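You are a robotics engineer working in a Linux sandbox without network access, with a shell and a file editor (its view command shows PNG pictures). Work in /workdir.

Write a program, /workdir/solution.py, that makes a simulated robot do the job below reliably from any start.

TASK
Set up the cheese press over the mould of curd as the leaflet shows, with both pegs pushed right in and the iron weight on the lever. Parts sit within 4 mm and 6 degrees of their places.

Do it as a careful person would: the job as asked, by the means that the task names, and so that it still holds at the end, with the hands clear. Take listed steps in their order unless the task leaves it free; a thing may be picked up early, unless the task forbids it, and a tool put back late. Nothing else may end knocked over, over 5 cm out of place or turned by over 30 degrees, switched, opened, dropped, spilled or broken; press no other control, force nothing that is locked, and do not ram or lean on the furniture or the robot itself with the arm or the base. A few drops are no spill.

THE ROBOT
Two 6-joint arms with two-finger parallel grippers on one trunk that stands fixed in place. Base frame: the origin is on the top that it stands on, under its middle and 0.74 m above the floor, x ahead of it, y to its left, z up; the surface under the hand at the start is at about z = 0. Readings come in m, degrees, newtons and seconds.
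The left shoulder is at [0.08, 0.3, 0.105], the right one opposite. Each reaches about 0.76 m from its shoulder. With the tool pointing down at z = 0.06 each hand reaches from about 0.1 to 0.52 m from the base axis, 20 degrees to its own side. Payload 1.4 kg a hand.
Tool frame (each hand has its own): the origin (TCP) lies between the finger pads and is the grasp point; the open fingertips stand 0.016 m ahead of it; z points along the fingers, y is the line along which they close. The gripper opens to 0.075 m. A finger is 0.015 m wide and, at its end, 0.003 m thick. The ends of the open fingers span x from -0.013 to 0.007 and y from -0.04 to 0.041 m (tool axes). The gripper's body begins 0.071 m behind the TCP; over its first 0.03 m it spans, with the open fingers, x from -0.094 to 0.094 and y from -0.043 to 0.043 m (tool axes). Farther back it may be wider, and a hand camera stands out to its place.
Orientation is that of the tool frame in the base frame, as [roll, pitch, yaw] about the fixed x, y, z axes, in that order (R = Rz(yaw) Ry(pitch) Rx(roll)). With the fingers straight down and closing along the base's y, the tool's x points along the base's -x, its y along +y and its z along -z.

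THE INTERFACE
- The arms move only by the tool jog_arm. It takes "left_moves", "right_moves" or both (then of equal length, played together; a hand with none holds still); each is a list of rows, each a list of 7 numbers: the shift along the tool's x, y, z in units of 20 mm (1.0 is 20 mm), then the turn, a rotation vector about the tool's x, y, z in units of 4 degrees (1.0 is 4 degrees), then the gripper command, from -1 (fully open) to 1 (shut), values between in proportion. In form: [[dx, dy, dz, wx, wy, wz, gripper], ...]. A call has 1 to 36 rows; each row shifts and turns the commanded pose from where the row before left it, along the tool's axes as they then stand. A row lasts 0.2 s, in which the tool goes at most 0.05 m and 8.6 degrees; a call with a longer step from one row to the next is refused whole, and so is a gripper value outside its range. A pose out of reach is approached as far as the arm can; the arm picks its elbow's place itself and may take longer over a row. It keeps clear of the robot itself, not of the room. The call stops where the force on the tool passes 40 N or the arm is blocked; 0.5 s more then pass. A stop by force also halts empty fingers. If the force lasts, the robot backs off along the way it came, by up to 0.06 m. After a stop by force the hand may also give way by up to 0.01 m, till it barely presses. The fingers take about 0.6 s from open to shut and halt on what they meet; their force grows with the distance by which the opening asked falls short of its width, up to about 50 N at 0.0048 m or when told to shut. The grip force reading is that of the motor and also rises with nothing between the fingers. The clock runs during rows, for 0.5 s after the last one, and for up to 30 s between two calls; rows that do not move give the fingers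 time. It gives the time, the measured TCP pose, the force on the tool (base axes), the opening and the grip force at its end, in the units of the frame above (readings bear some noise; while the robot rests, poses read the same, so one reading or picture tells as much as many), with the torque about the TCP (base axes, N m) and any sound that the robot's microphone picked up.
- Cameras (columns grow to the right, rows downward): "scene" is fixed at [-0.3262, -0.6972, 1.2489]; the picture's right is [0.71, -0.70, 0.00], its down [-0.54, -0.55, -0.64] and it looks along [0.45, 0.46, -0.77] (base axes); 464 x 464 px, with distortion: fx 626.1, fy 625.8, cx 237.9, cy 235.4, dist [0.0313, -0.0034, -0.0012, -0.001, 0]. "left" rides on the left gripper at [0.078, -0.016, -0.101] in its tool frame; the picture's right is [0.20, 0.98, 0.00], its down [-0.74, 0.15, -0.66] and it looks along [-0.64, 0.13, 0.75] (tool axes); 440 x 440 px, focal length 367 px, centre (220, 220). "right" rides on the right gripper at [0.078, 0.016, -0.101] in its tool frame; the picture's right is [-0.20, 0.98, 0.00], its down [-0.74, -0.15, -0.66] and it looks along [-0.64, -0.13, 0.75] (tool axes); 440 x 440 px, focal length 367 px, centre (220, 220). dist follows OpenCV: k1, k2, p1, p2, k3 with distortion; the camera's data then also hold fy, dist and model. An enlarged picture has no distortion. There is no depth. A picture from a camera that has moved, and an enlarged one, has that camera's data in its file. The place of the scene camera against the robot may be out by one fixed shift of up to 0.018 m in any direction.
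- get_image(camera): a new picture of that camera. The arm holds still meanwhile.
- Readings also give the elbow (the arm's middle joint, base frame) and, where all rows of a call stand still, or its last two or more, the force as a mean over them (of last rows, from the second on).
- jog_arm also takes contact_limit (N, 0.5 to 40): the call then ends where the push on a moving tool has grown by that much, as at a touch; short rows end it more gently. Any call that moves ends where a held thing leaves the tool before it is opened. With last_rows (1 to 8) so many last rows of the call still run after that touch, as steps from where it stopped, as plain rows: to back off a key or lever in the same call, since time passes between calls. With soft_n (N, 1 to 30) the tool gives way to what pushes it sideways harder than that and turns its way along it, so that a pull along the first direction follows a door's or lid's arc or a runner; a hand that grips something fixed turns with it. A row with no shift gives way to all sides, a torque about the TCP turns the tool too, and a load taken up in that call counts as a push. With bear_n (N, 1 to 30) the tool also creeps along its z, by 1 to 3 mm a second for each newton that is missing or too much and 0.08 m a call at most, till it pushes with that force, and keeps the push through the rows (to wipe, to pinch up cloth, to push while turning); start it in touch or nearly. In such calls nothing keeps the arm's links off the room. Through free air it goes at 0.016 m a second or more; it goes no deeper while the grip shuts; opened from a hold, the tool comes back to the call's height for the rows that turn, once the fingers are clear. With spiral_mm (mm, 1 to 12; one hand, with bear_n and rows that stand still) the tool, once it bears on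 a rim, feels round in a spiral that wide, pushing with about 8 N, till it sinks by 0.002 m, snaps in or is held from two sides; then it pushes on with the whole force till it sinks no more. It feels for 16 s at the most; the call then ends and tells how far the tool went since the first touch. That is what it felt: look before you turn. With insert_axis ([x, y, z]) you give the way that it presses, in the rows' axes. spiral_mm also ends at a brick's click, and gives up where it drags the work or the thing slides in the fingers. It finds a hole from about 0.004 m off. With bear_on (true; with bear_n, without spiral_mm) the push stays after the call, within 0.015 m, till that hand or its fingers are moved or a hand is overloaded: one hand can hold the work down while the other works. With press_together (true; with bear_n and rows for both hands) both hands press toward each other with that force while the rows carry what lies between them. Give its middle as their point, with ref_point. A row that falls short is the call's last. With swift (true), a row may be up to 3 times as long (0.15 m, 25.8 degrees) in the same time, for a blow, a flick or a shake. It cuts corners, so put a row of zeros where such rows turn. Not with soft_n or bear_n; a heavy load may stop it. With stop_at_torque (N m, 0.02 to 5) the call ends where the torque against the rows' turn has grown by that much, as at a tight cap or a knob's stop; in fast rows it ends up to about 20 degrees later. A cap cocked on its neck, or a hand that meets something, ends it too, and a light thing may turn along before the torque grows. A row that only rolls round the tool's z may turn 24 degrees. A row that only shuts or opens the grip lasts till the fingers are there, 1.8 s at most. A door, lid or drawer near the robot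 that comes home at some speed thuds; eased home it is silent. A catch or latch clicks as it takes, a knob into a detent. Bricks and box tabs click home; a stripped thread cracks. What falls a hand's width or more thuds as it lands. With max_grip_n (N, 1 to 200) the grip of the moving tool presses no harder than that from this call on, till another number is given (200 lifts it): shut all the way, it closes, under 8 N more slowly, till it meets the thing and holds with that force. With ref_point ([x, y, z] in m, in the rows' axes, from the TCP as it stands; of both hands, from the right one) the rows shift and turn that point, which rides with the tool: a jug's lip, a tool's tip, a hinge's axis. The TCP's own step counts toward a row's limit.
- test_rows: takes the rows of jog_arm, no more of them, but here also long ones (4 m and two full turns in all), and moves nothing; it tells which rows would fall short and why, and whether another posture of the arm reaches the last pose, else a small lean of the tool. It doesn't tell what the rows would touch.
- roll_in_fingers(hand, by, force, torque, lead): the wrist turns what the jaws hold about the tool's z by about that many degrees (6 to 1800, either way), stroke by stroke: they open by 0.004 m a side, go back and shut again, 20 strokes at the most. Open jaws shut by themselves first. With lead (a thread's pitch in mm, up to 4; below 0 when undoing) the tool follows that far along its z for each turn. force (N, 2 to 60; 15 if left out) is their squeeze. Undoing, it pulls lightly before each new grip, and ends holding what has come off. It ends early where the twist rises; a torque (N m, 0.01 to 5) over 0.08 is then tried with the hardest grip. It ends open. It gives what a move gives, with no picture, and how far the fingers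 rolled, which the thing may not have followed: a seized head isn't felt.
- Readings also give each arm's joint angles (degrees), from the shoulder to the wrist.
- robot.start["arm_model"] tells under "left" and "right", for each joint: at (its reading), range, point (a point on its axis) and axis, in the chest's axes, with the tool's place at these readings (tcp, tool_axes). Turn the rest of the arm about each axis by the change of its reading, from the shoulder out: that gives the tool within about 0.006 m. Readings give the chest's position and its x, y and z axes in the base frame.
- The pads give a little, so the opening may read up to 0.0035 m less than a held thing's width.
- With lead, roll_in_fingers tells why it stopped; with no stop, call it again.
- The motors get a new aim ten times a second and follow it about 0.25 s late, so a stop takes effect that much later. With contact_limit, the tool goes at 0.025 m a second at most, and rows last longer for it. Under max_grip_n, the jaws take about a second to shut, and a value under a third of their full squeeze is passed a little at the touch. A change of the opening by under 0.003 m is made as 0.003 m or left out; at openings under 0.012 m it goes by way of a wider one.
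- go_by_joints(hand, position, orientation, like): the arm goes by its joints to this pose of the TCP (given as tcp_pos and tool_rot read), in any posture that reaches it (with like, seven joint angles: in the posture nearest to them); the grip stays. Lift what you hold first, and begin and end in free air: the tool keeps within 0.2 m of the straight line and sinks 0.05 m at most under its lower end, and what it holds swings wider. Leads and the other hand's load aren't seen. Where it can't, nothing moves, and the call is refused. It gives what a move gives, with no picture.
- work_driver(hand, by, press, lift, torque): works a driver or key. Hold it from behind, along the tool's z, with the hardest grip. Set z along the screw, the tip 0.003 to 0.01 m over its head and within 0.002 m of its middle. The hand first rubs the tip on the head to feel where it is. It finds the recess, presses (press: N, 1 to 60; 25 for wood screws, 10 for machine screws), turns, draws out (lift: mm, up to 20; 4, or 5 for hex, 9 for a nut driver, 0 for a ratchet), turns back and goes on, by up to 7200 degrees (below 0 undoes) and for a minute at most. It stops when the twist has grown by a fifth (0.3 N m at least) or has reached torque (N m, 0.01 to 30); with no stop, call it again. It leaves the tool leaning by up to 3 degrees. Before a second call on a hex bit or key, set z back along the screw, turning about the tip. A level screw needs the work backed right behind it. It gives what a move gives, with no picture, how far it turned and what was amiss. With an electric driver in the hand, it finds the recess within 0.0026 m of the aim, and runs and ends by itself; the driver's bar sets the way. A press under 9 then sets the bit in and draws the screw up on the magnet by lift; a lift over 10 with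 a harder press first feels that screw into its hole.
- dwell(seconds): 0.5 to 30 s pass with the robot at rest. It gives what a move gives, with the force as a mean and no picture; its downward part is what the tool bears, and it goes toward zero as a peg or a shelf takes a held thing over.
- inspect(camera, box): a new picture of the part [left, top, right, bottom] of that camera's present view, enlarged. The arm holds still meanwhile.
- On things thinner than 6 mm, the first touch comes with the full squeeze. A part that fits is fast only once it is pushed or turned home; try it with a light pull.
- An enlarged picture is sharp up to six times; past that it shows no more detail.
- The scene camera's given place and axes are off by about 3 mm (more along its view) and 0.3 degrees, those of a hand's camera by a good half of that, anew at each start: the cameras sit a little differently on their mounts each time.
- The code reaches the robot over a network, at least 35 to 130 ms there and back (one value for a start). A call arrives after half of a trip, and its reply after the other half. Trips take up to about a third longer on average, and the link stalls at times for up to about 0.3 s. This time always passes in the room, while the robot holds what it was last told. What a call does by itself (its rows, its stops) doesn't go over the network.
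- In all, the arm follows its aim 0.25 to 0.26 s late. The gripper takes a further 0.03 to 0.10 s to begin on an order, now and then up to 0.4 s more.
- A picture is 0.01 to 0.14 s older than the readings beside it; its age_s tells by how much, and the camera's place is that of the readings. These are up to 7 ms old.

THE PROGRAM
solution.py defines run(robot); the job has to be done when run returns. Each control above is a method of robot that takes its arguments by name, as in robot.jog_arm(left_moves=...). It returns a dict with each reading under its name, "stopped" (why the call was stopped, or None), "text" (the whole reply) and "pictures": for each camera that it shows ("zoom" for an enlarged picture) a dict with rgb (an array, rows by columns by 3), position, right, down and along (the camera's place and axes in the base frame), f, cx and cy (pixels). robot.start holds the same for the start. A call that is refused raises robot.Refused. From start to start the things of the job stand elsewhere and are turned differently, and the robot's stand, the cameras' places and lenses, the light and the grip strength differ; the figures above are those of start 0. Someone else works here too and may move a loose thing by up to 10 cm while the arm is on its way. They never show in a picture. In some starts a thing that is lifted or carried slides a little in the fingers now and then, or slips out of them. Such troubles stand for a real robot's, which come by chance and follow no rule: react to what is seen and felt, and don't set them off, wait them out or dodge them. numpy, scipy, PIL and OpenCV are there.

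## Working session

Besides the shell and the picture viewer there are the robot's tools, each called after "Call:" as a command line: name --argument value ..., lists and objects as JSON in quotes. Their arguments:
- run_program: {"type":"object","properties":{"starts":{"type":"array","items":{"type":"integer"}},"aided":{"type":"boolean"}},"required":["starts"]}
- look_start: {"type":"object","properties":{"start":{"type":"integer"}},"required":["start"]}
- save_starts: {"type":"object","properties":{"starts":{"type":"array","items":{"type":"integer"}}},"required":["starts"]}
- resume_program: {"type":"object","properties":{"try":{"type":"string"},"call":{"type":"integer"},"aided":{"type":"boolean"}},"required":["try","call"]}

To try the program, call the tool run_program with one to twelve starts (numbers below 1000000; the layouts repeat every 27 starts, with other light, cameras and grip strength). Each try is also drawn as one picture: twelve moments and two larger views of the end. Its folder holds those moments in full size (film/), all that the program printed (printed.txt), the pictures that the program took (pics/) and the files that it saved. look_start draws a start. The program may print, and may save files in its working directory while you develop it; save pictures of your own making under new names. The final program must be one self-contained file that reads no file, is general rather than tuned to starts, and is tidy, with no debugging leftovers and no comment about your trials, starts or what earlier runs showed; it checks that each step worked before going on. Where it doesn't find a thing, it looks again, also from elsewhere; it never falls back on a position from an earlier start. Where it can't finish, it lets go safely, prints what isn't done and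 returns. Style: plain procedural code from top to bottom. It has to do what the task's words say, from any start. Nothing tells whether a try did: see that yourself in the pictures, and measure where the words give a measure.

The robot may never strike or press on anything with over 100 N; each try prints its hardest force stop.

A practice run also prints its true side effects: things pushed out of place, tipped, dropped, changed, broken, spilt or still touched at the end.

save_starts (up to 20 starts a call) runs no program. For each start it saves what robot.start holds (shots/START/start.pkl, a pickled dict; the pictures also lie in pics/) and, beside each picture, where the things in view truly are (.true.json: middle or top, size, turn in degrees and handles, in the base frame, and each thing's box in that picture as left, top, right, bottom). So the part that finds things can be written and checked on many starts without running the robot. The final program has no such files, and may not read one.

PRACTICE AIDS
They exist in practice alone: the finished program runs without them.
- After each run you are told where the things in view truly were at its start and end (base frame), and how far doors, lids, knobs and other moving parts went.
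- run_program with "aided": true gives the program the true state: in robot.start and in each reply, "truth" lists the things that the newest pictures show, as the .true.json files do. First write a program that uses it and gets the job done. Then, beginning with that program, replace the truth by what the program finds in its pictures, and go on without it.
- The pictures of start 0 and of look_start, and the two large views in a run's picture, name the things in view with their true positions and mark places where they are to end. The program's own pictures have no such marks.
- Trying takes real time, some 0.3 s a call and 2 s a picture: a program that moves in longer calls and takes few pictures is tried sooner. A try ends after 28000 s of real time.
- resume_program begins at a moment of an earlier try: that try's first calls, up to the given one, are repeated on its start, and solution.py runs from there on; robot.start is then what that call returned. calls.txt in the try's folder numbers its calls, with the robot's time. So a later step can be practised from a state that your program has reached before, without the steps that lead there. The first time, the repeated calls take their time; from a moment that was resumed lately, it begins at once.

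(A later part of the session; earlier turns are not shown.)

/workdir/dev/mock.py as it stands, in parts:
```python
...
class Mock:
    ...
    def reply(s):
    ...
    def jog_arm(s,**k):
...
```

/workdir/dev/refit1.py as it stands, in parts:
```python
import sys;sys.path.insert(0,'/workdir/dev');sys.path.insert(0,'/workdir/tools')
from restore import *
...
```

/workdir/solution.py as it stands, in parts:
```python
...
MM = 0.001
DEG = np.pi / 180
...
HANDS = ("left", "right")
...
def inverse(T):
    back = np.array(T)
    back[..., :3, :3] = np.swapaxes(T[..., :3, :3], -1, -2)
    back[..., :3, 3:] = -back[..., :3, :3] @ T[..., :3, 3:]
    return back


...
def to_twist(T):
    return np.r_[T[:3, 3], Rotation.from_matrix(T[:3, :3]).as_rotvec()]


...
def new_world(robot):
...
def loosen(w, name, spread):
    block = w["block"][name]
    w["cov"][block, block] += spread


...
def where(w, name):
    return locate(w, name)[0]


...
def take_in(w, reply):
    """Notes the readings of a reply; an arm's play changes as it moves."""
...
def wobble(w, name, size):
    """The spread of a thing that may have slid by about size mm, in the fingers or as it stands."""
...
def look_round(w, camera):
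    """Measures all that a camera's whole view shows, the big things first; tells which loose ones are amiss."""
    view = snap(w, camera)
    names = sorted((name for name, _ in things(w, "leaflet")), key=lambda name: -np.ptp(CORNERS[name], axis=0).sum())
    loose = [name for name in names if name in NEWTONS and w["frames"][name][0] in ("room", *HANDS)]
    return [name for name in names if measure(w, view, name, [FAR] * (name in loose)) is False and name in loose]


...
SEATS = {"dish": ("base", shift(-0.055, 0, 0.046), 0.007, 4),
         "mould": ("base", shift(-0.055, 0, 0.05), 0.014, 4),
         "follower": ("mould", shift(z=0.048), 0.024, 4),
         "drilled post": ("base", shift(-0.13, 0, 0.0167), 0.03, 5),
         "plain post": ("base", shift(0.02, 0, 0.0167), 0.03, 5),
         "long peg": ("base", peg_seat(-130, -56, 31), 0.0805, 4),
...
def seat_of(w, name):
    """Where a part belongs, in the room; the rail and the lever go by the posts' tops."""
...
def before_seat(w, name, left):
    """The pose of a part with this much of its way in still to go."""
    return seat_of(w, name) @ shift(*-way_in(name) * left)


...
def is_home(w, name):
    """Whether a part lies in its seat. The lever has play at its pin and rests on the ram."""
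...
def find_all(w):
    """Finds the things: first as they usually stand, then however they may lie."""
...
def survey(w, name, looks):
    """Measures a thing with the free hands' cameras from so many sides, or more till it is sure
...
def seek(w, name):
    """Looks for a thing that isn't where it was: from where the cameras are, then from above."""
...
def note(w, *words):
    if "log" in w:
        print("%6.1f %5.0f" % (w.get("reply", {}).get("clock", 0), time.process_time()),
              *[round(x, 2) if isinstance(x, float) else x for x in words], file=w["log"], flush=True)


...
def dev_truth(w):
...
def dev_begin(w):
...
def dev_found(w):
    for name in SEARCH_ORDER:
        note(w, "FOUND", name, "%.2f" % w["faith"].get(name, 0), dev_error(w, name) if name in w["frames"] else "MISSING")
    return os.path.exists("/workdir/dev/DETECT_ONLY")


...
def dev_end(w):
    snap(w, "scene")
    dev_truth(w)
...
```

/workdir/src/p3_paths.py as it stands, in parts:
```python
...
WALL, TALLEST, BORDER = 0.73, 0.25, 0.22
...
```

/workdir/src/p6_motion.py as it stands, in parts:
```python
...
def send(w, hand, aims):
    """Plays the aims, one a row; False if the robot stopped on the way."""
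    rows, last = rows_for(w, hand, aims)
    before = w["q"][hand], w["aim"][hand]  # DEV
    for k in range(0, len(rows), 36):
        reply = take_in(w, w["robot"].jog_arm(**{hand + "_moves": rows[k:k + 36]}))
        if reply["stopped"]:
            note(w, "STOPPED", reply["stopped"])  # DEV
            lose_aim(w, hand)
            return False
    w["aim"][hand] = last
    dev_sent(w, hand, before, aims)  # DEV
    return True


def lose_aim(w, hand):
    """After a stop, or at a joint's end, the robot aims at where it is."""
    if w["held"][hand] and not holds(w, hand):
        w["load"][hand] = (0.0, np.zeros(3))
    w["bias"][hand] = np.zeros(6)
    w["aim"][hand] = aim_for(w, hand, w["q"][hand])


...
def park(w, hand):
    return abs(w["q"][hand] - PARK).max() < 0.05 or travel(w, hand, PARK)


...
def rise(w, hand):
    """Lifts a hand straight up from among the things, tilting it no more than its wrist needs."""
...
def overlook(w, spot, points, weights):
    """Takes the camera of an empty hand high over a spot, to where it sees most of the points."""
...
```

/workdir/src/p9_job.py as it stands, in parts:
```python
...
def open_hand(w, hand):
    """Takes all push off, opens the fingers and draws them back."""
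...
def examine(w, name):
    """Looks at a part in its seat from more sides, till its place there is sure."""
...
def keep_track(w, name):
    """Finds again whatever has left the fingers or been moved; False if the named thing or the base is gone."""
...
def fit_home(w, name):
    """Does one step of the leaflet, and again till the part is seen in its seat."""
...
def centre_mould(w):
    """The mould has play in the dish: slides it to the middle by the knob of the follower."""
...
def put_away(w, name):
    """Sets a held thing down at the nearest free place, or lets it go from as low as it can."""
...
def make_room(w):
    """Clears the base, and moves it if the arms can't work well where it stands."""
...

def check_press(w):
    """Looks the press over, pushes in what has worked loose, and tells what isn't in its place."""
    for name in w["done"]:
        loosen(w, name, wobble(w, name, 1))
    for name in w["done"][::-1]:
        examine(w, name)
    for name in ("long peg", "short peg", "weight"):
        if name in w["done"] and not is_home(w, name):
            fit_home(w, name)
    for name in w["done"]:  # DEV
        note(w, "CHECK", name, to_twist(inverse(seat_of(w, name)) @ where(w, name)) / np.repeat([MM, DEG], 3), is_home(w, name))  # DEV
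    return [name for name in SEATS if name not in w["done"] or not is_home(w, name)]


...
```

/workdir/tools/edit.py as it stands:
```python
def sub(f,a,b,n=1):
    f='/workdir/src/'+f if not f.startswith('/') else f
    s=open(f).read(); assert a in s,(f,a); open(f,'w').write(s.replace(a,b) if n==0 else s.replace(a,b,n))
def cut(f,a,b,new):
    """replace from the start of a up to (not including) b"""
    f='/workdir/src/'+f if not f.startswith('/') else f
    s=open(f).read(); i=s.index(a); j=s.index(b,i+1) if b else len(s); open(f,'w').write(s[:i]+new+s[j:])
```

```bash
cd /workdir && grep -a -v "   fit\|   weigh" runs/031_start61/log.txt | awk '$1>560 && $1<700' | cut -c1-140 | head -40; echo; grep -a -v "   weigh" runs/031_start65/log.txt | awk '$1>180 && $1<260' | grep -av "fit .* \(scene\|left\|right\) \(rack\|cradle\|lever\|rail\|peg\|plain\|drilled\|ram\|long\|short\|weight\|mould\|follower\|dish\)" | cut -c1-140 | head -50
```

```text
 564.8   300 at grasp 0 [ 1.5  0.6  0.2 -0.1  0.3  0.3] [ 1.7  0.5 -3.3]
 566.8   300 closed 28.6 56.0
 569.1   300 lift [ 0.7 -0.6  1.1 -0.  -0.   0.2] [-1.1 -0.4  4.4] 28.6
 570.9   300 lift [-0.1 -0.4 -0.   0.2 -0.   0.1] [-1.1 -0.4  4.2] 28.6
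 570.9   301 ROUTE follower 2.96 0 0
 570.9   301 PUT IN follower left [ 0.2 -0.3 -0.9] [58.5 29.8 65.3 65.  91.8  3.2]
 570.9   302 path left 0.04 3
 581.9   302 arrived left [-0.3 -0.   0.6 -0.4 -0.1 -0.4]
 584.9   303 line up follower [28.7  0.4] 1.19
 584.9   304 watch right ['mould', 'follower'] 15 1.19 [0.6 0.8 0.9]
 584.9   304 path right 0.04 2
 592.0   304 arrived right [-0.4  0.1  0.2 -0.2 -1.4  0. ]
 594.5   304 line up follower [31.9  0.2] 0.54
 594.5   304 drive [31.9  0.2] -2.5 0.0 [-0.3  0.7  2.9] 0.2
 595.8   304 drive [23.1  0.6] -1.9 0.0 [-0.3  0.6  2.4] 0.3
 597.0   304 drive [12.1  1.4] -2.4 0.0 [-0.3  0.3  2.8] 0.8
 597.0   305 drive [12.2  0.7] -2.4 0.0 [-0.3  0.3  2.8] 0.6
 598.2   305 drive [4.  0.5] -2.8 0.0 [-0.5  0.7  3. ] 0.2
 599.2   305 drive [0.3 0.8] -1.2 0.0 [-0.1  0.2  1.4] 0.2
 599.2   305 driven [0.2 0.8]
 605.2   306 RESULT follower [ 0.9 -0.1  0.1 -0.  -0.1 -0.2] True
 605.2   306 TRUTH base [238. -72.   0.] 171.0 believed [241.2 -67.8   0. ]
 605.2   306 TRUTH dish [-54.6  -0.5  55. ] -154.0 0 [0.046, 0.064] believed [-54.9  -0.2  54.9]
 605.2   306 TRUTH mould [-54.7   0.4  86. ] -142.0 0 [0.05, 0.122] believed [-54.6   0.3  86.1]
 605.2   306 TRUTH follower [-53.6  -0.4 117. ] 172.0 0 [0.098, 0.136] believed [-53.8   0.3 117.1]
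 605.2   306 TRUTH ram [-276.4  338.9   47. ] -90.0 0 [0.004, 0.09] believed [-277.   338.8   46.6]
 605.2   306 TRUTH long peg [-128.5  210.5   30. ] -90.0 90 [0.021, 0.039] believed [-129.4  210.3   30.1]
 605.2   306 TRUTH short peg [-117.2  273.    31. ] -90.0 93 [0.02, 0.041] believed [-117.9  272.9   30.5]
 605.2   306 EXAMINE mould [0.  0.4] 0.33
 605.2   306 EXAMINE mould [0.  0.4] 0.33
 605.2   306 EXAMINE mould [0.  0.4] 0.33
 605.2   306 EXAMINE mould [0.  0.4] 0.33
 605.2   306 CENTRE [ 0.4  0.1 -0. ]
 605.2   310 ROUTE drilled post 0.45 0 0
 605.2   310 TAKE drilled post right [-5.   0.  60.6] [ 0.5  0.2 -0.9] 0
 605.2   310 path left 0.04 2
 615.6   310 arrived left [ 0.6  0.3 -0.4 -0.1  0.9  0.3]
 615.6   310 path right 0.04 2
 620.4   310 arrived right [-0.6  0.4 -0.3  1.   0.3 -0.5]
 620.4   311 SEEK drilled post

 183.3   277 arrived left [-0.5 -0.1 -0.1 -0.1 -0.4 -0.2]
 183.3   277 path right 0.04 2
 189.7   277 arrived right [ 0.1  0.2 -0.2  0.3  0.   0.2]
 189.7   277    fit 131 right base q0.75 s1.1 n940 
 189.7   277    fit 132 right base q0.76 s0.7 n958 
 192.2   277    fit 134 right base q0.66 s1.0 n877 
 192.2   277 at grasp 0.45 [ 1.6 -0.2 -0.1  0.1 -0.  -0.3] [-0.6  0.7  0.2]
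 193.8   277 at grasp 0.2 [-0.7  0.8  0.3  0.1  0.1  0.1] [-0.3  0.1 -1.2]
 195.9   277 at grasp 0 [ 4.   1.2 -5.8  0.3  1.   0.5] [  1.3  -1.  -11.4]
 195.9   277 BLOCKED True 7.15
 199.6   277    fit 140 right base q0.74 s1.1 n954 
 199.6   278    fit 141 scene base q0.65 s1.2 n423 
 199.6   278 TAKE base right [22.3 34.  54.8] [ 0.1 -0.1 -1. ] 1
 199.6   278 path right 0.04 2
 201.7   278 arrived right [-0.2 -0.2 -0.1  0.3 -0.5 -0.4]
 201.7   278    fit 144 right base q0.75 s1.3 n931 
 201.7   278    fit 145 right base q0.75 s0.9 n958 
 204.0   278    fit 147 right base q0.65 s1.1 n868 
 204.0   278 at grasp 0.45 [ 1.5  0.8 -0.9 -0.2 -0.3  0. ] [ 0.   0.4 -0.6]
 205.7   278 at grasp 0.2 [-0.3  0.9  0.3  0.2 -0.2 -0.2] [ 0.3 -0.  -0.5]
 207.8   278 at grasp 0 [ 3.6  1.6 -5.4  0.1  1.6  0.1] [  2.2  -1.3 -11.7]
 207.8   278 BLOCKED True 6.67
 211.5   279    fit 153 right base q0.76 s0.8 n931 
 211.5   279    fit 154 scene base q0.65 s1.0 n426 
 211.5   279 TAKE base right [23.3 34.  54.7] [ 0.1 -0.1 -1. ] 1
 211.5   279 path right 0.04 3
 220.4   279 arrived right [-0.2 -0.2  0.3 -0.4  0.1  0.1]
 220.4   279    fit 157 right base q0.81 s1.5 n724 
 220.4   280    fit 158 right base q0.78 s0.8 n733 
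 223.1   280    fit 160 right base q0.78 s0.5 n744 
 223.1   280 at grasp 0.45 [-0.   0.4  0.8  0.2  0.   0.3] [ 0.5 -0.2 -0.1]
 224.7   280 at grasp 0.2 [ 0.3 -0.3  0.1 -0.1  0.1 -0.1] [ 0.4 -0.3 -0.9]
 225.9   280 at grasp 0 [ 4.6  1.3 -9.6 -0.6  1.6 -1.1] [ 1.3 -0.7 -8.8]
 225.9   280 BLOCKED True 10.69
 229.6   280    fit 165 right base q0.78 s0.7 n751 
 229.6   280    fit 166 scene base q0.68 s0.5 n453 
 229.6   280 TAKE base right [22.3 34.  54.8] [ 0.1 -0.1 -1. ] 1
 229.6   280 path right 0.04 3
 238.1   280 arrived right [ 0.   0.2 -0.1  0.1  0.2 -0.2]
 238.1   280    fit 169 right base q0.76 s1.8 n945 
 238.1   281    fit 170 right base q0.74 s0.8 n985 
 240.5   281    fit 172 right base q0.66 s1.5 n882 
 240.5   281 at grasp 0.45 [ 2.3  0.1  0.6  0.  -0.2  0. ] [-0.   0.3  1. ]
 242.2   281 at grasp 0.2 [ 0.3  0.5  0.4 -0.4  0.2 -0. ] [0.1 0.6 0.8]
 245.1   281 at grasp 0 [ 0.9  0.9 -3.1  0.2  0.3  0.4] [ 2.1 -1.5 -9.7]
 247.3   281 closed 43.7 51.1
 250.7   281 lift [ 0.1  0.2 -0.7 -0.3 -0.1  0.1] [-0.6  1.8  3.4] 43.7
 252.6   281 lift [ 0.5  1.6  1.  -0.7  0.1 -0.1] [-0.6  2.1  5.1] 43.7
 252.6   281    fit 182 right base q0.73 s0.6 n618 
 252.6   281    fit 183 scene base q0.62 s1.4 n1236 
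```

```bash
cd /workdir && export OMP_NUM_THREADS=1 OPENBLAS_NUM_THREADS=1 && python3 - <<'E'
import sys; sys.path.insert(0,'/workdir/tools')
from edit import sub,cut
cut('p9_job.py','def check_press(w):',None,'''def build_press(w):
    """Finds the things, and goes through the leaflet's steps till one can't be done."""
    for hand in HANDS:
        rise(w, hand)
    w["floor"] = TALLEST
    for hand in HANDS:
        park(w, hand)
    find_all(w)
    w["floor"] = 0.0
    if dev_found(w):  # DEV
        return  # DEV
    if keep_track(w, "base") and (survey(w, "base", 4) or seek(w, "base")):
        make_room(w)
        dev_truth(w)  # DEV
        for name in SEATS:
            if not fit_home(w, name) or (name == "follower" and not centre_mould(w)):
                break
            w["done"].append(name)


def empty_hands(w):
    for hand in HANDS:
        if w["held"][hand] and not put_away(w, w["held"][hand]):
            open_hand(w, hand)


def check_press(w):
    """Looks the press over, and pushes in what has worked loose."""
    for name in w["done"]:
        loosen(w, name, wobble(w, name, 1))
    for name in w["done"][::-1]:
        examine(w, name)
    for name in ("long peg", "short peg", "weight"):
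        if name in w["done"] and not is_home(w, name):
            fit_home(w, name)


def stand_clear(w):
    """Takes the hands up and away, and a last look at the press from the side of its pegs."""
    for hand in HANDS:
        park(w, hand)
    if w["done"]:
        points = np.array([before_seat(w, name, 0.035)[:3, 3] for name in w["done"]])
        weights = np.array([10 if "peg" in name else 1 for name in w["done"]])
        look_round(w, overlook(w, np.average(points, 0, weights), points, weights))
    for name in w["done"]:  # DEV
        note(w, "CHECK", name, to_twist(inverse(seat_of(w, name)) @ where(w, name)) / np.repeat([MM, DEG], 3), is_home(w, name))  # DEV


def run(robot):
    w = new_world(robot)
    dev_begin(w)  # DEV
    for stage in (build_press, empty_hands, check_press, empty_hands, stand_clear):
        try:
            stage(w)
        except Exception as trouble:
            print(f"{stage.__name__} was cut short: {trouble!r}")
            note(w, "CRASH", __import__("traceback").format_exc())  # DEV
    undone = [name for name in SEATS if name not in w["done"] or not is_home(w, name)]
    print("Not done: " + ", ".join(undone) if undone else "The press is set up.")
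    dev_end(w)  # DEV
''')
sub('p6_motion.py','''        reply = take_in(w, w["robot"].jog_arm(**{hand + "_moves": rows[k:k + 36]}))
        if reply["stopped"]:
            note(w, "STOPPED", reply["stopped"])  # DEV
            lose_aim(w, hand)
            return False
''','''        try:
            stopped = take_in(w, w["robot"].jog_arm(**{hand + "_moves": rows[k:k + 36]}))["stopped"]
        except w["robot"].Refused as refusal:
            stopped = refusal
        if stopped:
            note(w, "STOPPED", stopped)  # DEV
            lose_aim(w, hand)
            return False
''')
E
cat tools/events.sh; python3 tools/build.py dev; python3 tools/lint.py solution.py; cat src/p3_paths.py
```

```text
for d in runs/$1_*; do echo "== ${d#runs/} $(tail -1 $d/printed.txt | cut -c1-80)"; grep -a "CAUGHT\|BLOCKED\|LOST\|SEEK\|STOPPED\|SHORT\|GOAL\|GLIDE\|CHECK.*False\|RESULT.*False\|SHOVE\|STUCK\|slid 45\|FELL" $d/log.txt | grep -a -v "BAD" | cut -c1-7,14-${2:-70} | sed 's/  */ /g' | head -${3:-14} | tr '\n' ';'; echo; done
undefined send refusal
undefined run trouble
unused local dev_record T
unused: ['dev_place', 'run']
# ---------------------------------------------------------------- keeping clear

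def row_of_balls(a, b, count):
    return np.linspace(a, b, count) * MM


FINGER_BALLS = np.array([(0, 1.5, 12, 4), (2, 3, 2, 5), (-9, 3, 1, 5), (1, 4, -10, 6),
                         (-12, 4, -11, 7), (-23, 4, -13, 6), (-1, 6, -24, 8), (-18, 6, -25, 9),
                         (-36, 6, -27, 8), (-4, 10, -42, 12), (-28, 10, -42, 12),
                         (-52, 10, -44, 12), (-4, 11, -60, 13), (-30, 11, -60, 13),
                         (-58, 11, -58, 13), (-82, 11, -58, 14)]) * MM
LINK_BALLS = {1: row_of_balls((0, 0, 40, 45), (0, 0, 264, 50), 6),
              2: row_of_balls((-55, 0, 10, 45), (-60, 0, 245, 42), 7),
              3: np.array([(-40, 0, 35, 42), (-62, 0, 74, 40), (0, 0, 45, 38)]) * MM}
TRUNK_BALLS = np.vstack([row_of_balls((0, 0, 30, 60), (-150, 0, 520, 40), 9),
                         row_of_balls((-150, 0, 580, 40), (-100, 0, 800, 80), 4)])
WALL, TALLEST, BORDER = 0.73, 0.25, 0.22
LEVERS = np.array([0.5, 0.5, 0.4, 0.3, 0.25, 0.15])


def hand_balls(hand, opening):
    """Balls (x, y, z, radius) that fill the gripper, in the tool's frame; fingers first."""
    finger = FINGER_BALLS + [0, opening / 2, 0, 0]
    body = [(x, y, -70, 15) for x in (-80, -56, -32, -8) for y in (-30, 0, 30)]
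    camera = [(85, -17 * SIDE[hand], -109, 20), (-84, 0, -92, 16)]
    return np.vstack([np.stack([finger, finger * [1, -1, 1, 1]], 1).reshape(-1, 4),
                      np.array(body + camera) * MM,
                      row_of_balls((-44, 0, -95, 32), (-44, 0, -170, 34), 4),
                      row_of_balls((0, -6 * SIDE[hand], -112, 10),
                                   (60, -14 * SIDE[hand], -112, 10), 4)])


def closing_balls(hand, opening, width):
    """The open gripper, and the ends of its fingers when they have closed."""
    return np.vstack([hand_balls(hand, opening), hand_balls(hand, width)[:18]])


# The nearer to the fingertips, the less room a ball of the hand needs at a grasp.
NIMBLE = np.repeat([4.0, 2.0, 1.0, 4.0, 2.0], [6, 12, 36, 6, 12])


def part_balls(name):
    balls = []
    for solid in SHAPES[name]:
        half = solid["half"]
        radius = np.clip(half.min(), 0.004, 0.018 if solid["round"] else 0.012)
        grid = np.array(list(itertools.product(*[
            np.linspace(-h, h, int(np.ceil(h / radius / 0.9)) + 1)
            for h in np.maximum(half - radius, 0)])))
        if solid["round"] and half[0] > radius:
            reach = np.maximum(np.hypot(grid[:, 0], grid[:, 1]), half[0] - radius)
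            grid[:, :2] *= ((half[0] - radius) / reach)[:, None]
        balls.append(np.c_[grid + solid["middle"], np.full(len(grid), radius)])
    return np.vstack(balls)


def placed(frames, balls):
    centres = balls[..., :3] @ np.swapaxes(frames[..., :3, :3], -1, -2) + frames[..., None, :3, 3]
    return np.concatenate([centres, np.broadcast_to(balls[..., 3:], centres[..., :1].shape)], -1)


def arm_balls(frames):
    return np.concatenate([placed(frames[k], LINK_BALLS[k]) for k in LINK_BALLS], -2)


def stand_balls(hand):
    y = 300 * SIDE[hand]
    return np.vstack([row_of_balls((60, y - 66, 15, 58), (60, y + 66, 15, 58), 5),
                      row_of_balls((64, y, 60, 55), (69, y, 105, 60), 2)])


def obstacles(things):
    """Boxes and upright cylinders round the solids of the (name, pose) pairs."""
    solids = [(solid, T) for name, T in things for solid in OUTLINES[name]]
    frames = [inverse(T @ solid["frame"])[:3] for solid, T in solids]
    return frames, [solid["half"] for solid, _ in solids], [solid["round"] for solid, _ in solids]


def room_to_things(balls, boxes, nimble=1.0):
    """The least distance from each set of balls to the obstacles, up to 0.1 m."""
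    least = np.full(len(balls), 0.1)
    low = (balls[..., :3] - balls[..., 3:]).min(1)
    high = (balls[..., :3] + balls[..., 3:]).max(1)
    for frame, half, is_round in zip(*boxes):
        middle, extent = -frame[:, :3].T @ frame[:, 3], abs(frame[:, :3].T) @ half
        apart = np.maximum(low - middle - extent, middle - extent - high).max(1)
        near = apart < np.minimum(least, 0.06)
        if near.any():
            p = abs(balls[near, :, :3] @ frame[:, :3].T + frame[:, 3])
            if is_round:
                p[..., 0], p[..., 1] = np.hypot(p[..., 0], p[..., 1]), 0
            p = np.maximum(p - half, 0)
            distance = np.sqrt(np.einsum("ijk,ijk->ij", p, p)) - balls[near, :, 3]
            least[near] = np.minimum(least[near], (distance * nimble).min(1))
    return least


def room_between(a, b):
    """The least distance between two sets of balls."""
    square = ((a[..., :3] ** 2).sum(-1)[..., None] + (b[..., :3] ** 2).sum(-1)[..., None, :]
              - 2 * a[..., :3] @ np.swapaxes(b[..., :3], -1, -2))
    return (np.sqrt(abs(square)) - a[..., 3:] - b[..., None, :, 3]).min((-1, -2))


def body_balls(w, hand, q):
    """The balls of an arm, its hand and what it holds."""
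    T, frames = arm_pose(w, hand, q)
    return np.concatenate([arm_balls(frames), placed(T, laden_balls(w, hand))], -2)


def laden_balls(w, hand):
    balls, name = hand_balls(hand, w["opening"][hand]), w["held"][hand]
    if name and w["frames"][name][0] == hand:
        return np.vstack([balls, placed(w["frames"][name][1], part_balls(name))])
    return balls


def space_for(w, hand, *but, alone=False):
    """What a hand has to keep clear of; alone leaves out the other arm."""
    other = OTHER[hand]
    robot = [TRUNK_BALLS, stand_balls(other) + (0, 0, 0, 0.018)]
    if not alone:
        robot.append(body_balls(w, other, w["q"][other]))
    return {"w": w, "hand": hand, "balls": laden_balls(w, hand), "robot": np.vstack(robot),
            "boxes": obstacles(things(w, w["held"][hand], *but)), "nimble": 1.0}


def room(space, q):
    """The free distance round the arm, its hand and its load, for many postures."""
    w, hand = space["w"], space["hand"]
    T, frames = arm_pose(w, hand, np.nan_to_num(q))
    arm, tool = arm_balls(frames), placed(T @ w["frames"][hand][1], space["balls"])
    robot = np.minimum.reduce([room_between(tool, space["robot"]) - 0.005,
                               room_between(arm[:, 2:], space["robot"]) - 0.005,
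                               room_between(tool, stand_balls(hand)),
                               room_between(tool, arm[:, :9])])
    floor = ((tool[..., 2] - tool[..., 3]) * space["nimble"]).min(1)
    wall = WALL - (tool[..., 0] + tool[..., 3]).max(1)
    inside = np.minimum(tool[..., 1] - w["span"][0], w["span"][1] - tool[..., 1]) + BORDER
    wall = np.minimum(wall, (np.maximum(inside, tool[..., 2] - TALLEST) - tool[..., 3]).min(1))
    floor = np.minimum(floor, (arm[:, 6:, 2] - arm[:, 6:, 3]).min(1)) - w["floor"]
    return np.minimum.reduce([room_to_things(tool, space["boxes"], space["nimble"]), robot, floor,
                              wall, room_to_things(arm, space["boxes"]) - 0.005])


def fine_steps(a, b, step):
    count = int(np.linalg.norm((b - a) * LEVERS) / step) + 2
    return np.linspace(a, b, count)


def find_path(space, start, goal, wanted, upright=None):
    """A list of postures from start to goal that keeps clear, or None."""
    hand, rng = space["hand"], space["w"]["rng"]
    ends = np.array([start, goal])
    at_ends = room(space, ends)

    def passable(a, b):
        q = fine_steps(a, b, 0.018)
        away = np.linalg.norm((q[:, None] - ends) * LEVERS, axis=2)
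        need = np.minimum(wanted, (at_ends - 0.002 + 0.2 * away).min(1))
        T = tool_pose(hand, q)
        good = (abs(np.nan_to_num(joints_for(hand, T), nan=9) - q).max(1) < 0.01) | (away[:, 0] < 0.05)
        if upright is not None:
            good &= (T[:, :3, :3] @ upright)[:, 2] > np.cos(20 * DEG)
        return good.all() and (room(space, q) >= need).all()

    def length(*postures):
        q = np.vstack([np.linspace(a, b, 8) for a, b in zip(postures, postures[1:])])
        return np.linalg.norm(np.diff(np.c_[tool_pose(hand, q)[:, :3, 3], 0.3 * q * LEVERS], axis=0), axis=1).sum()

    def sample(attempt):
        if attempt % 4 == 3 and upright is None:
            return rng.uniform(LOW, HIGH) * [0.7, 0.8, 1, 1, 1, 1]
        tree = trees[rng.integers(2)]
        q = tree[rng.integers(len(tree))][0]
        toward = ends[rng.integers(2)] - q
        q = q + rng.uniform() ** 2 * toward + rng.normal(0, 0.25 * rng.uniform(), 6)
        back, up = rng.uniform(0, 0.15) * np.array([0.6, 0] if attempt % 4 == 1 else [0, 1])
        T = moved(tool_pose(hand, q) @ shift(z=-back), up * UP)
        if upright is not None:
            T[:3, :3] = Rotation.from_rotvec(np.cross(T[:3, :3] @ upright, UP)).as_matrix() @ T[:3, :3]
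        higher = joints_for(hand, T)
        return q if np.isnan(higher).any() else higher

    path = [start, goal] if passable(start, goal) else None
    trees = [[(start, None)], [(goal, None)]]
    for attempt in range(0 if path else 400):
        q = np.clip(sample(attempt), LOW + 0.06, HIGH - 0.06)
        if room(space, q[None])[0] < wanted / 2:
            continue
        joined = []
        for tree in trees:
            nodes = np.array([node for node, _ in tree])
            for k in np.argsort(np.linalg.norm((nodes - q) * LEVERS, axis=1))[:2]:
                if passable(nodes[k], q):
                    tree.append((q, tree[k]))
                    joined.append(tree[-1])
                    break
        if len(joined) == 2:
            halves = [[], []]
            for half, node in zip(halves, joined):
                while node:
                    half.append(node[0])
                    node = node[1]
            path = halves[0][::-1] + halves[1][1:]
            break
    for _ in range(12 if path and len(path) > 2 else 0):
        i, j = sorted(rng.choice(len(path), 2, replace=False))
        if j > i + 1 and passable(path[i], path[j]):
            path = path[:i + 1] + path[j:]
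    for _ in range(20 * (len(path) - 2) if path and space["w"]["held"][hand] else 0):
        k = rng.integers(1, len(path) - 1)
        straight = path[k - 1] + rng.uniform() * (path[k + 1] - path[k - 1])
        q = path[k] + rng.uniform(0, 0.7, 6) * (straight - path[k])
        if length(path[k - 1], q, path[k + 1]) < length(*path[k - 1:k + 2]) and (
                passable(path[k - 1], q) and passable(q, path[k + 1])):
            path[k] = q
    return path
```

```bash
cd /workdir && sed -i 's/FELL"/FELL\\|CRASH\\|SWUNG"/' tools/events.sh && mkdir -p bak/src_0545 && cp src/*.py bak/src_0545/ && rm -rf runs/01[0-7]_*/pics
```

```text
(no output)
```

Call:
run_program --starts '[88,71,75,68,80,54]' --aided true

```text
start 88: the program ran to its end; ended at 1916 s after 1386 calls; force stops 0; side effects: none; picture: runs/032_start88/film.png
truly, at the start (base frame, m): cheese press base middle [0.244, -0.109, 0.027], turned -6.0 degrees; whey dish middle [0.201, 0.087, 0.009], turned -159.0 degrees; cheese mould middle [0.332, 0.196, 0.036], turned -97.0 degrees; round follower middle [0.262, 0.328, 0.019], turned -98.0 degrees; drilled post middle [0.173, -0.124, 0.061], turned 43.0 degrees; plain post middle [0.555, -0.17, 0.119], turned 38.0 degrees; guide rail middle [0.289, -0.506, 0.008], turned 21.0 degrees; square ram middle [0.458, -0.45, 0.047], turned -90.0 degrees; press lever middle [0.488, -0.05, 0.038], turned -90.0 degrees; iron weight middle [0.228, 0.43, 0.017], turned -59.0 degrees; long peg middle [0.332, -0.3, 0.03], turned -90.0 degrees; short peg middle [0.311, -0.36, 0.031], turned -90.0 degrees; leaflet middle [0.634, 0.14, 0.133], turned -90.0 degrees
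truly, at the end (base frame, m): cheese press base middle [0.245, -0.092, 0.027], turned -175.0 degrees; cheese mould middle [0.299, -0.087, 0.086], turned -133.0 degrees; drilled post middle [0.373, -0.08, 0.137], turned -175.0 degrees; plain post middle [0.225, -0.094, 0.136], turned 5.0 degrees; guide rail middle [0.299, -0.087, 0.174], turned -175.0 degrees; square ram middle [0.299, -0.087, 0.179], turned 5.0 degrees; press lever middle [0.241, -0.092, 0.239], turned -175.0 degrees; iron weight middle [0.102, -0.103, 0.257], turned -129.0 degrees; short peg middle [0.372, -0.074, 0.234], turned -175.0 degrees
The press is set up.

start 71: the program ran to its end; ended at 1313 s after 1007 calls; force stops 0; side effects: none; picture: runs/032_start71/film.png
truly, at the start (base frame, m): cheese press base middle [0.277, 0.104, 0.027], turned -1.0 degrees; whey dish middle [0.317, 0.318, 0.009], turned 38.0 degrees; cheese mould middle [0.456, 0.525, 0.036], turned 162.0 degrees; round follower middle [0.226, 0.476, 0.019], turned -90.0 degrees; drilled post middle [0.179, 0.002, 0.119], turned -83.0 degrees; plain post middle [0.175, -0.131, 0.119], turned -20.0 degrees; guide rail middle [0.273, -0.343, 0.008], turned -40.0 degrees; square ram middle [0.458, -0.25, 0.047], turned -90.0 degrees; press lever middle [0.488, 0.15, 0.038], turned -90.0 degrees; iron weight middle [0.334, 0.607, 0.017], turned -113.0 degrees; long peg middle [0.332, -0.1, 0.03], turned -90.0 degrees; short peg middle [0.311, -0.16, 0.031], turned -90.0 degrees; leaflet middle [0.645, 0.377, 0.133], turned -84.0 degrees
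truly, at the end (base frame, m): cheese press base middle [0.277, 0.104, 0.027], turned -1.0 degrees; whey dish middle [0.223, 0.106, 0.055], turned -128.0 degrees; cheese mould middle [0.222, 0.107, 0.086], turned 73.0 degrees; round follower middle [0.222, 0.107, 0.117], turned -175.0 degrees; drilled post middle [0.148, 0.108, 0.137], turned -2.0 degrees; plain post middle [0.298, 0.104, 0.136], turned -1.0 degrees; guide rail middle [0.223, 0.106, 0.174], turned -2.0 degrees; square ram middle [0.222, 0.106, 0.179], turned -2.0 degrees; press lever middle [0.28, 0.105, 0.239], turned -1.0 degrees; iron weight middle [0.419, 0.101, 0.257], turned -112.0 degrees; long peg middle [0.147, 0.081, 0.031], turned -1.0 degrees; short peg middle [0.149, 0.101, 0.234], turned -1.0 degrees; leaflet middle [0.645, 0.377, 0.133], turned -84.0 degrees
The press is set up.

start 75: the program ran to its end; ended at 1647 s after 1105 calls; force stops 0; side effects: none; picture: runs/032_start75/film.png
truly, at the start (base frame, m): cheese press base middle [0.317, -0.071, 0.027], turned 87.0 degrees; whey dish middle [0.206, 0.261, 0.009], turned 171.0 degrees; cheese mould middle [0.448, 0.195, 0.036], turned -45.0 degrees; round follower middle [0.344, 0.423, 0.019], turned 156.0 degrees; drilled post middle [0.171, -0.467, 0.119], turned -13.0 degrees; plain post middle [0.125, -0.2, 0.119], turned -175.0 degrees; guide rail middle [0.314, -0.55, 0.008], turned -163.0 degrees; square ram middle [0.458, -0.45, 0.047], turned -90.0 degrees; press lever middle [0.556, -0.159, 0.026], turned 83.0 degrees; iron weight middle [0.434, 0.307, 0.017], turned 158.0 degrees; long peg middle [0.332, -0.3, 0.03], turned -90.0 degrees; short peg middle [0.311, -0.36, 0.031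], turned -90.0 degrees; leaflet middle [0.641, 0.238, 0.133], turned -94.0 degrees
truly, at the end (base frame, m): cheese press base middle [0.228, 0.092, 0.027], turned 45.0 degrees; whey dish middle [0.188, 0.053, 0.055], turned 141.0 degrees; cheese mould middle [0.189, 0.054, 0.086], turned -97.0 degrees; round follower middle [0.189, 0.055, 0.117], turned 87.0 degrees; drilled post middle [0.136, 0.001, 0.137], turned -135.0 degrees; plain post middle [0.242, 0.106, 0.136], turned -135.0 degrees; guide rail middle [0.189, 0.054, 0.174], turned 45.0 degrees; square ram middle [0.189, 0.054, 0.179], turned -45.0 degrees; press lever middle [0.23, 0.095, 0.239], turned 45.0 degrees; iron weight middle [0.329, 0.194, 0.257], turned 145.0 degrees
The press is set up.

start 68: the program ran to its end; ended at 2054 s after 1319 calls; force stops 0; side effects: none; picture: runs/032_start68/film.png
truly, at the start (base frame, m): cheese press base middle [0.314, -0.283, 0.027], turned -92.0 degrees; whey dish middle [0.057, -0.121, 0.009], turned -12.0 degrees; cheese mould middle [0.332, 0.012, 0.036], turned 143.0 degrees; round follower middle [0.169, 0.009, 0.019], turned -2.0 degrees; drilled post middle [0.171, -0.232, 0.119], turned -134.0 degrees; plain post middle [0.554, -0.494, 0.119], turned 62.0 degrees; guide rail middle [0.245, -0.657, 0.008], turned -27.0 degrees; square ram middle [0.408, -0.65, 0.047], turned -90.0 degrees; press lever middle [0.438, -0.25, 0.038], turned -90.0 degrees; iron weight middle [0.374, 0.138, 0.017], turned -69.0 degrees; long peg middle [0.282, -0.5, 0.03], turned -90.0 degrees; short peg middle [0.261, -0.56, 0.031], turned -90.0 degrees; leaflet middle [0.595, -0.038, 0.133], turned -87.0 degrees
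truly, at the end (base frame, m): cheese press base middle [0.314, -0.283, 0.027], turned -92.0 degrees; whey dish middle [0.317, -0.226, 0.055], turned 30.0 degrees; cheese mould middle [0.317, -0.23, 0.086], turned 128.0 degrees; round follower middle [0.317, -0.231, 0.117], turned -31.0 degrees; drilled post middle [0.319, -0.154, 0.137], turned -93.0 degrees; plain post middle [0.313, -0.304, 0.136], turned 87.0 degrees; guide rail middle [0.317, -0.229, 0.174], turned -92.0 degrees; square ram middle [0.317, -0.229, 0.179], turned 88.0 degrees; press lever middle [0.314, -0.287, 0.239], turned -92.0 degrees; iron weight middle [0.308, -0.425, 0.257], turned -147.0 degrees; long peg middle [0.293, -0.152, 0.031], turned -93.0 degrees; short peg middle [0.313, -0.155, 0.234], turned 87.0 degrees
The press is set up.

start 80: the program ran to its end; ended at 2838 s after 2155 calls; force stops 0; side effects: none; picture: runs/032_start80/film.png
truly, at the start (base frame, m): cheese press base middle [0.346, -0.173, 0.027], turned -81.0 degrees; whey dish middle [0.135, 0.035, 0.009], turned -144.0 degrees; cheese mould middle [0.381, 0.076, 0.036], turned 1.0 degrees; round follower middle [0.29, 0.225, 0.019], turned 82.0 degrees; drilled post middle [0.623, -0.208, 0.119], turned -36.0 degrees; plain post middle [0.548, -0.571, 0.119], turned 171.0 degrees; guide rail middle [0.162, -0.595, 0.008], turned 134.0 degrees; square ram middle [0.458, -0.55, 0.047], turned -90.0 degrees; press lever middle [0.488, -0.15, 0.038], turned -90.0 degrees; iron weight middle [0.408, 0.256, 0.017], turned 54.0 degrees; long peg middle [0.332, -0.4, 0.03], turned -90.0 degrees; short peg middle [0.311, -0.46, 0.031], turned -90.0 degrees; leaflet middle [0.652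, 0.089, 0.133], turned -92.0 degrees
truly, at the end (base frame, m): cheese press base middle [0.346, -0.173, 0.027], turned -81.0 degrees; whey dish middle [0.337, -0.12, 0.055], turned 141.0 degrees; cheese mould middle [0.337, -0.119, 0.086], turned -23.0 degrees; round follower middle [0.336, -0.119, 0.117], turned 45.0 degrees; drilled post middle [0.325, -0.045, 0.137], turned -81.0 degrees; plain post middle [0.35, -0.193, 0.136], turned -81.0 degrees; guide rail middle [0.338, -0.119, 0.174], turned 99.0 degrees; square ram middle [0.338, -0.119, 0.179], turned -81.0 degrees; press lever middle [0.347, -0.177, 0.239], turned -81.0 degrees; iron weight middle [0.369, -0.314, 0.257], turned -115.0 degrees; long peg middle [0.299, -0.049, 0.031], turned -81.0 degrees
The press is set up.

start 54: the program ran to its end; ended at 2006 s after 1452 calls; force stops 0; side effects: none; picture: runs/032_start54/film.png
truly, at the start (base frame, m): cheese press base middle [0.175, 0.005, 0.027], turned 93.0 degrees; whey dish middle [0.356, 0.131, 0.009], turned -147.0 degrees; cheese mould middle [0.456, 0.338, 0.036], turned -144.0 degrees; round follower middle [0.239, 0.465, 0.019], turned 89.0 degrees; drilled post middle [0.54, -0.214, 0.119], turned -86.0 degrees; plain post middle [0.618, -0.163, 0.119], turned -82.0 degrees; guide rail middle [0.239, -0.422, 0.008], turned 85.0 degrees; square ram middle [0.458, -0.35, 0.047], turned -90.0 degrees; press lever middle [0.488, 0.05, 0.038], turned -90.0 degrees; iron weight middle [0.189, 0.377, 0.017], turned 128.0 degrees; long peg middle [0.332, -0.2, 0.03], turned -90.0 degrees; short peg middle [0.311, -0.26, 0.031], turned -90.0 degrees; leaflet middle [0.653, 0.373, 0.133], turned -96.0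 degrees
truly, at the end (base frame, m): cheese press base middle [0.175, 0.005, 0.027], turned 93.0 degrees; whey dish middle [0.178, -0.05, 0.055], turned 177.0 degrees; cheese mould middle [0.177, -0.05, 0.086], turned 149.0 degrees; round follower middle [0.177, -0.05, 0.117], turned -51.0 degrees; plain post middle [0.173, 0.026, 0.136], turned -87.0 degrees; guide rail middle [0.177, -0.048, 0.174], turned 93.0 degrees; press lever middle [0.173, 0.01, 0.239], turned 94.0 degrees; iron weight middle [0.165, 0.149, 0.257], turned 98.0 degrees; long peg middle [0.209, -0.123, 0.031], turned 93.0 degrees
The press is set up.
```

```bash
cd /workdir; sh tools/events.sh 032 110 30; for d in runs/032_*; do echo "== $d"; grep -a "TRUTH" $d/log.txt | tail -12 | grep -a "peg\|mould\|follower\|dish" | cut -c20-60 | tr '\n' ';'; echo; grep -a "overlook" $d/log.txt | tail -1 | cut -c1-120; done
```

```text
== 032_start54 The press is set up.
 441.6 BLOCKED True 6.55; 445.8 SEEK drilled post; 931.4 RESULT long peg [ -0. 0.9 -49. 0.9 0.1 -0. ] False;1107.1 fit 820 scene base q0.70 s1.0 n99 slid 45;1623.8 SEEK short peg;1786.9 STOPPED stopped in row 19 (left hand): the held thing left the tool; the commanded pose is now th;1786.9 LOST weight;1792.7 SEEK weight;
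== 032_start68 The press is set up.
 256.6 BLOCKED True 5.57; 284.1 BLOCKED True 9.14; 309.3 BLOCKED True 6.63; 325.3 BLOCKED True 5.33; 329.0 SEEK dish;1104.8 STOPPED stopped in row 14 (right hand): the held thing left the tool; the commanded pose is now t;1104.8 LOST ram;1110.6 SEEK ram;1124.9 SHOVE ram right [ 553.4 -617.5 17.5] [ 583.5 -563.8 17.5];1375.6 GOAL not free left [ 79.1 42.1 63. -8.7 168.2 93.3];1375.6 GOAL not free left [ 79.1 42.3 65.6 -11.6 168.2 93.3];1506.6 GOAL not free left [ 80. 48.2 53.3 -7.5 149.2 -89.5];
== 032_start71 The press is set up.

== 032_start75 The press is set up.
 763.1 RESULT long peg [ -0.7 0.9 -52.4 1.3 0.4 0. ] False;
== 032_start80 The press is set up.
 492.9 SEEK dish; 577.1 SEEK dish;1431.9 CAUGHT long peg;1485.2 RESULT long peg [ 0.2 1.4 -51.2 1.3 -0.7 0.2] False;2107.1 CAUGHT short peg;
== 032_start88 The press is set up.
1796.2 RESULT weight [ 1.5 1.9 -2.2 -0.2 1.4 0.3] False;
== runs/032_start54
dish [-55.1  -0.1  55. ] 177.0 0 [0.046, ;mould [-55.    0.9  86. ] 149.0 0 [0.05, ;follower [-55.    0.9 117. ] -51.0 0 [0.0;long peg [-129.6  -27.3   31. ] 93.0 90 [;short peg [-126.5   -6.4  234. ] 93.0 90 ;
1998.9   502 overlook [221.7 -84.3 136.3] [(np.float64(23.8), 4), (np.float64(0.0), 0)] 29
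== runs/032_start68
dish [-57.1   1.   55. ] 30.0 0 [0.046, 0;mould [-53.1   1.1  86. ] 128.0 0 [0.05, ;follower [-52.1   1.2 117. ] -31.0 0 [0.0;long peg [-130.2  -25.6   31. ] -93.0 90 ;short peg [-127.9   -5.5  234. ] 87.0 90 ;
2045.2   493 overlook [ 280.2 -181.   135.8] [(np.float64(24.8), 40), (np.float64(0.0), 0)] 29
== runs/032_start71
dish [-54.    1.1  55. ] -128.0 0 [0.046,;mould [-55.   2.  86.] 73.0 0 [0.05, 0.12;follower [-55.   2. 117.] -175.0 0 [0.098;long peg [-129.6  -25.3   31. ] -1.0 90 [;short peg [-127.9   -5.2  234. ] -1.0 90 ;
1305.4   218 overlook [190.7  55.  136.4] [(np.float64(0.0), 0), (np.float64(25.8), 2)] 29
== runs/032_start75
dish [-55.9   0.7  55. ] 141.0 0 [0.046, ;mould [-54.4   0.7  86. ] -97.0 0 [0.05, ;follower [-53.7   1.4 117. ] 87.0 0 [0.09;long peg [-130.1  -25.5   31. ] 45.0 90 [;short peg [-128.7   -7.1  234. ] -135.0 9;
1646.2   409 overlook [195.4  -4.8 136.5] [(np.float64(0.0), 0), (np.float64(0.0), 0)] 29
== runs/032_start80
dish [-53.8  -0.6  55. ] 141.0 0 [0.046, ;mould [-54.7  -0.4  86. ] -23.0 0 [0.05, ;follower [-54.9  -1.4 117. ] 45.0 0 [0.09;long peg [-129.8  -27.    31. ] -81.0 90 ;short peg [-128.7   -7.   234. ] -81.0 90;
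2831.0   660 overlook [277.8 -82.2 136.1] [(np.float64(29.6), 21), (np.float64(0.0), 0)] 29
== runs/032_start88
dish [-55.3  -1.2  55. ] -153.0 0 [0.046,;mould [-54.2  -0.3  86. ] -133.0 0 [0.05,;follower [-54.1   0.7 117. ] 131.0 0 [0.0;long peg [-129.8  -26.8   31. ] -175.0 90;short peg [-128.1   -6.9  234. ] -175.0 9;
1904.9   440 overlook [331.7 -33.6 135.4] [(np.float64(27.7), 12), (np.float64(19.5), 3)] 29
```

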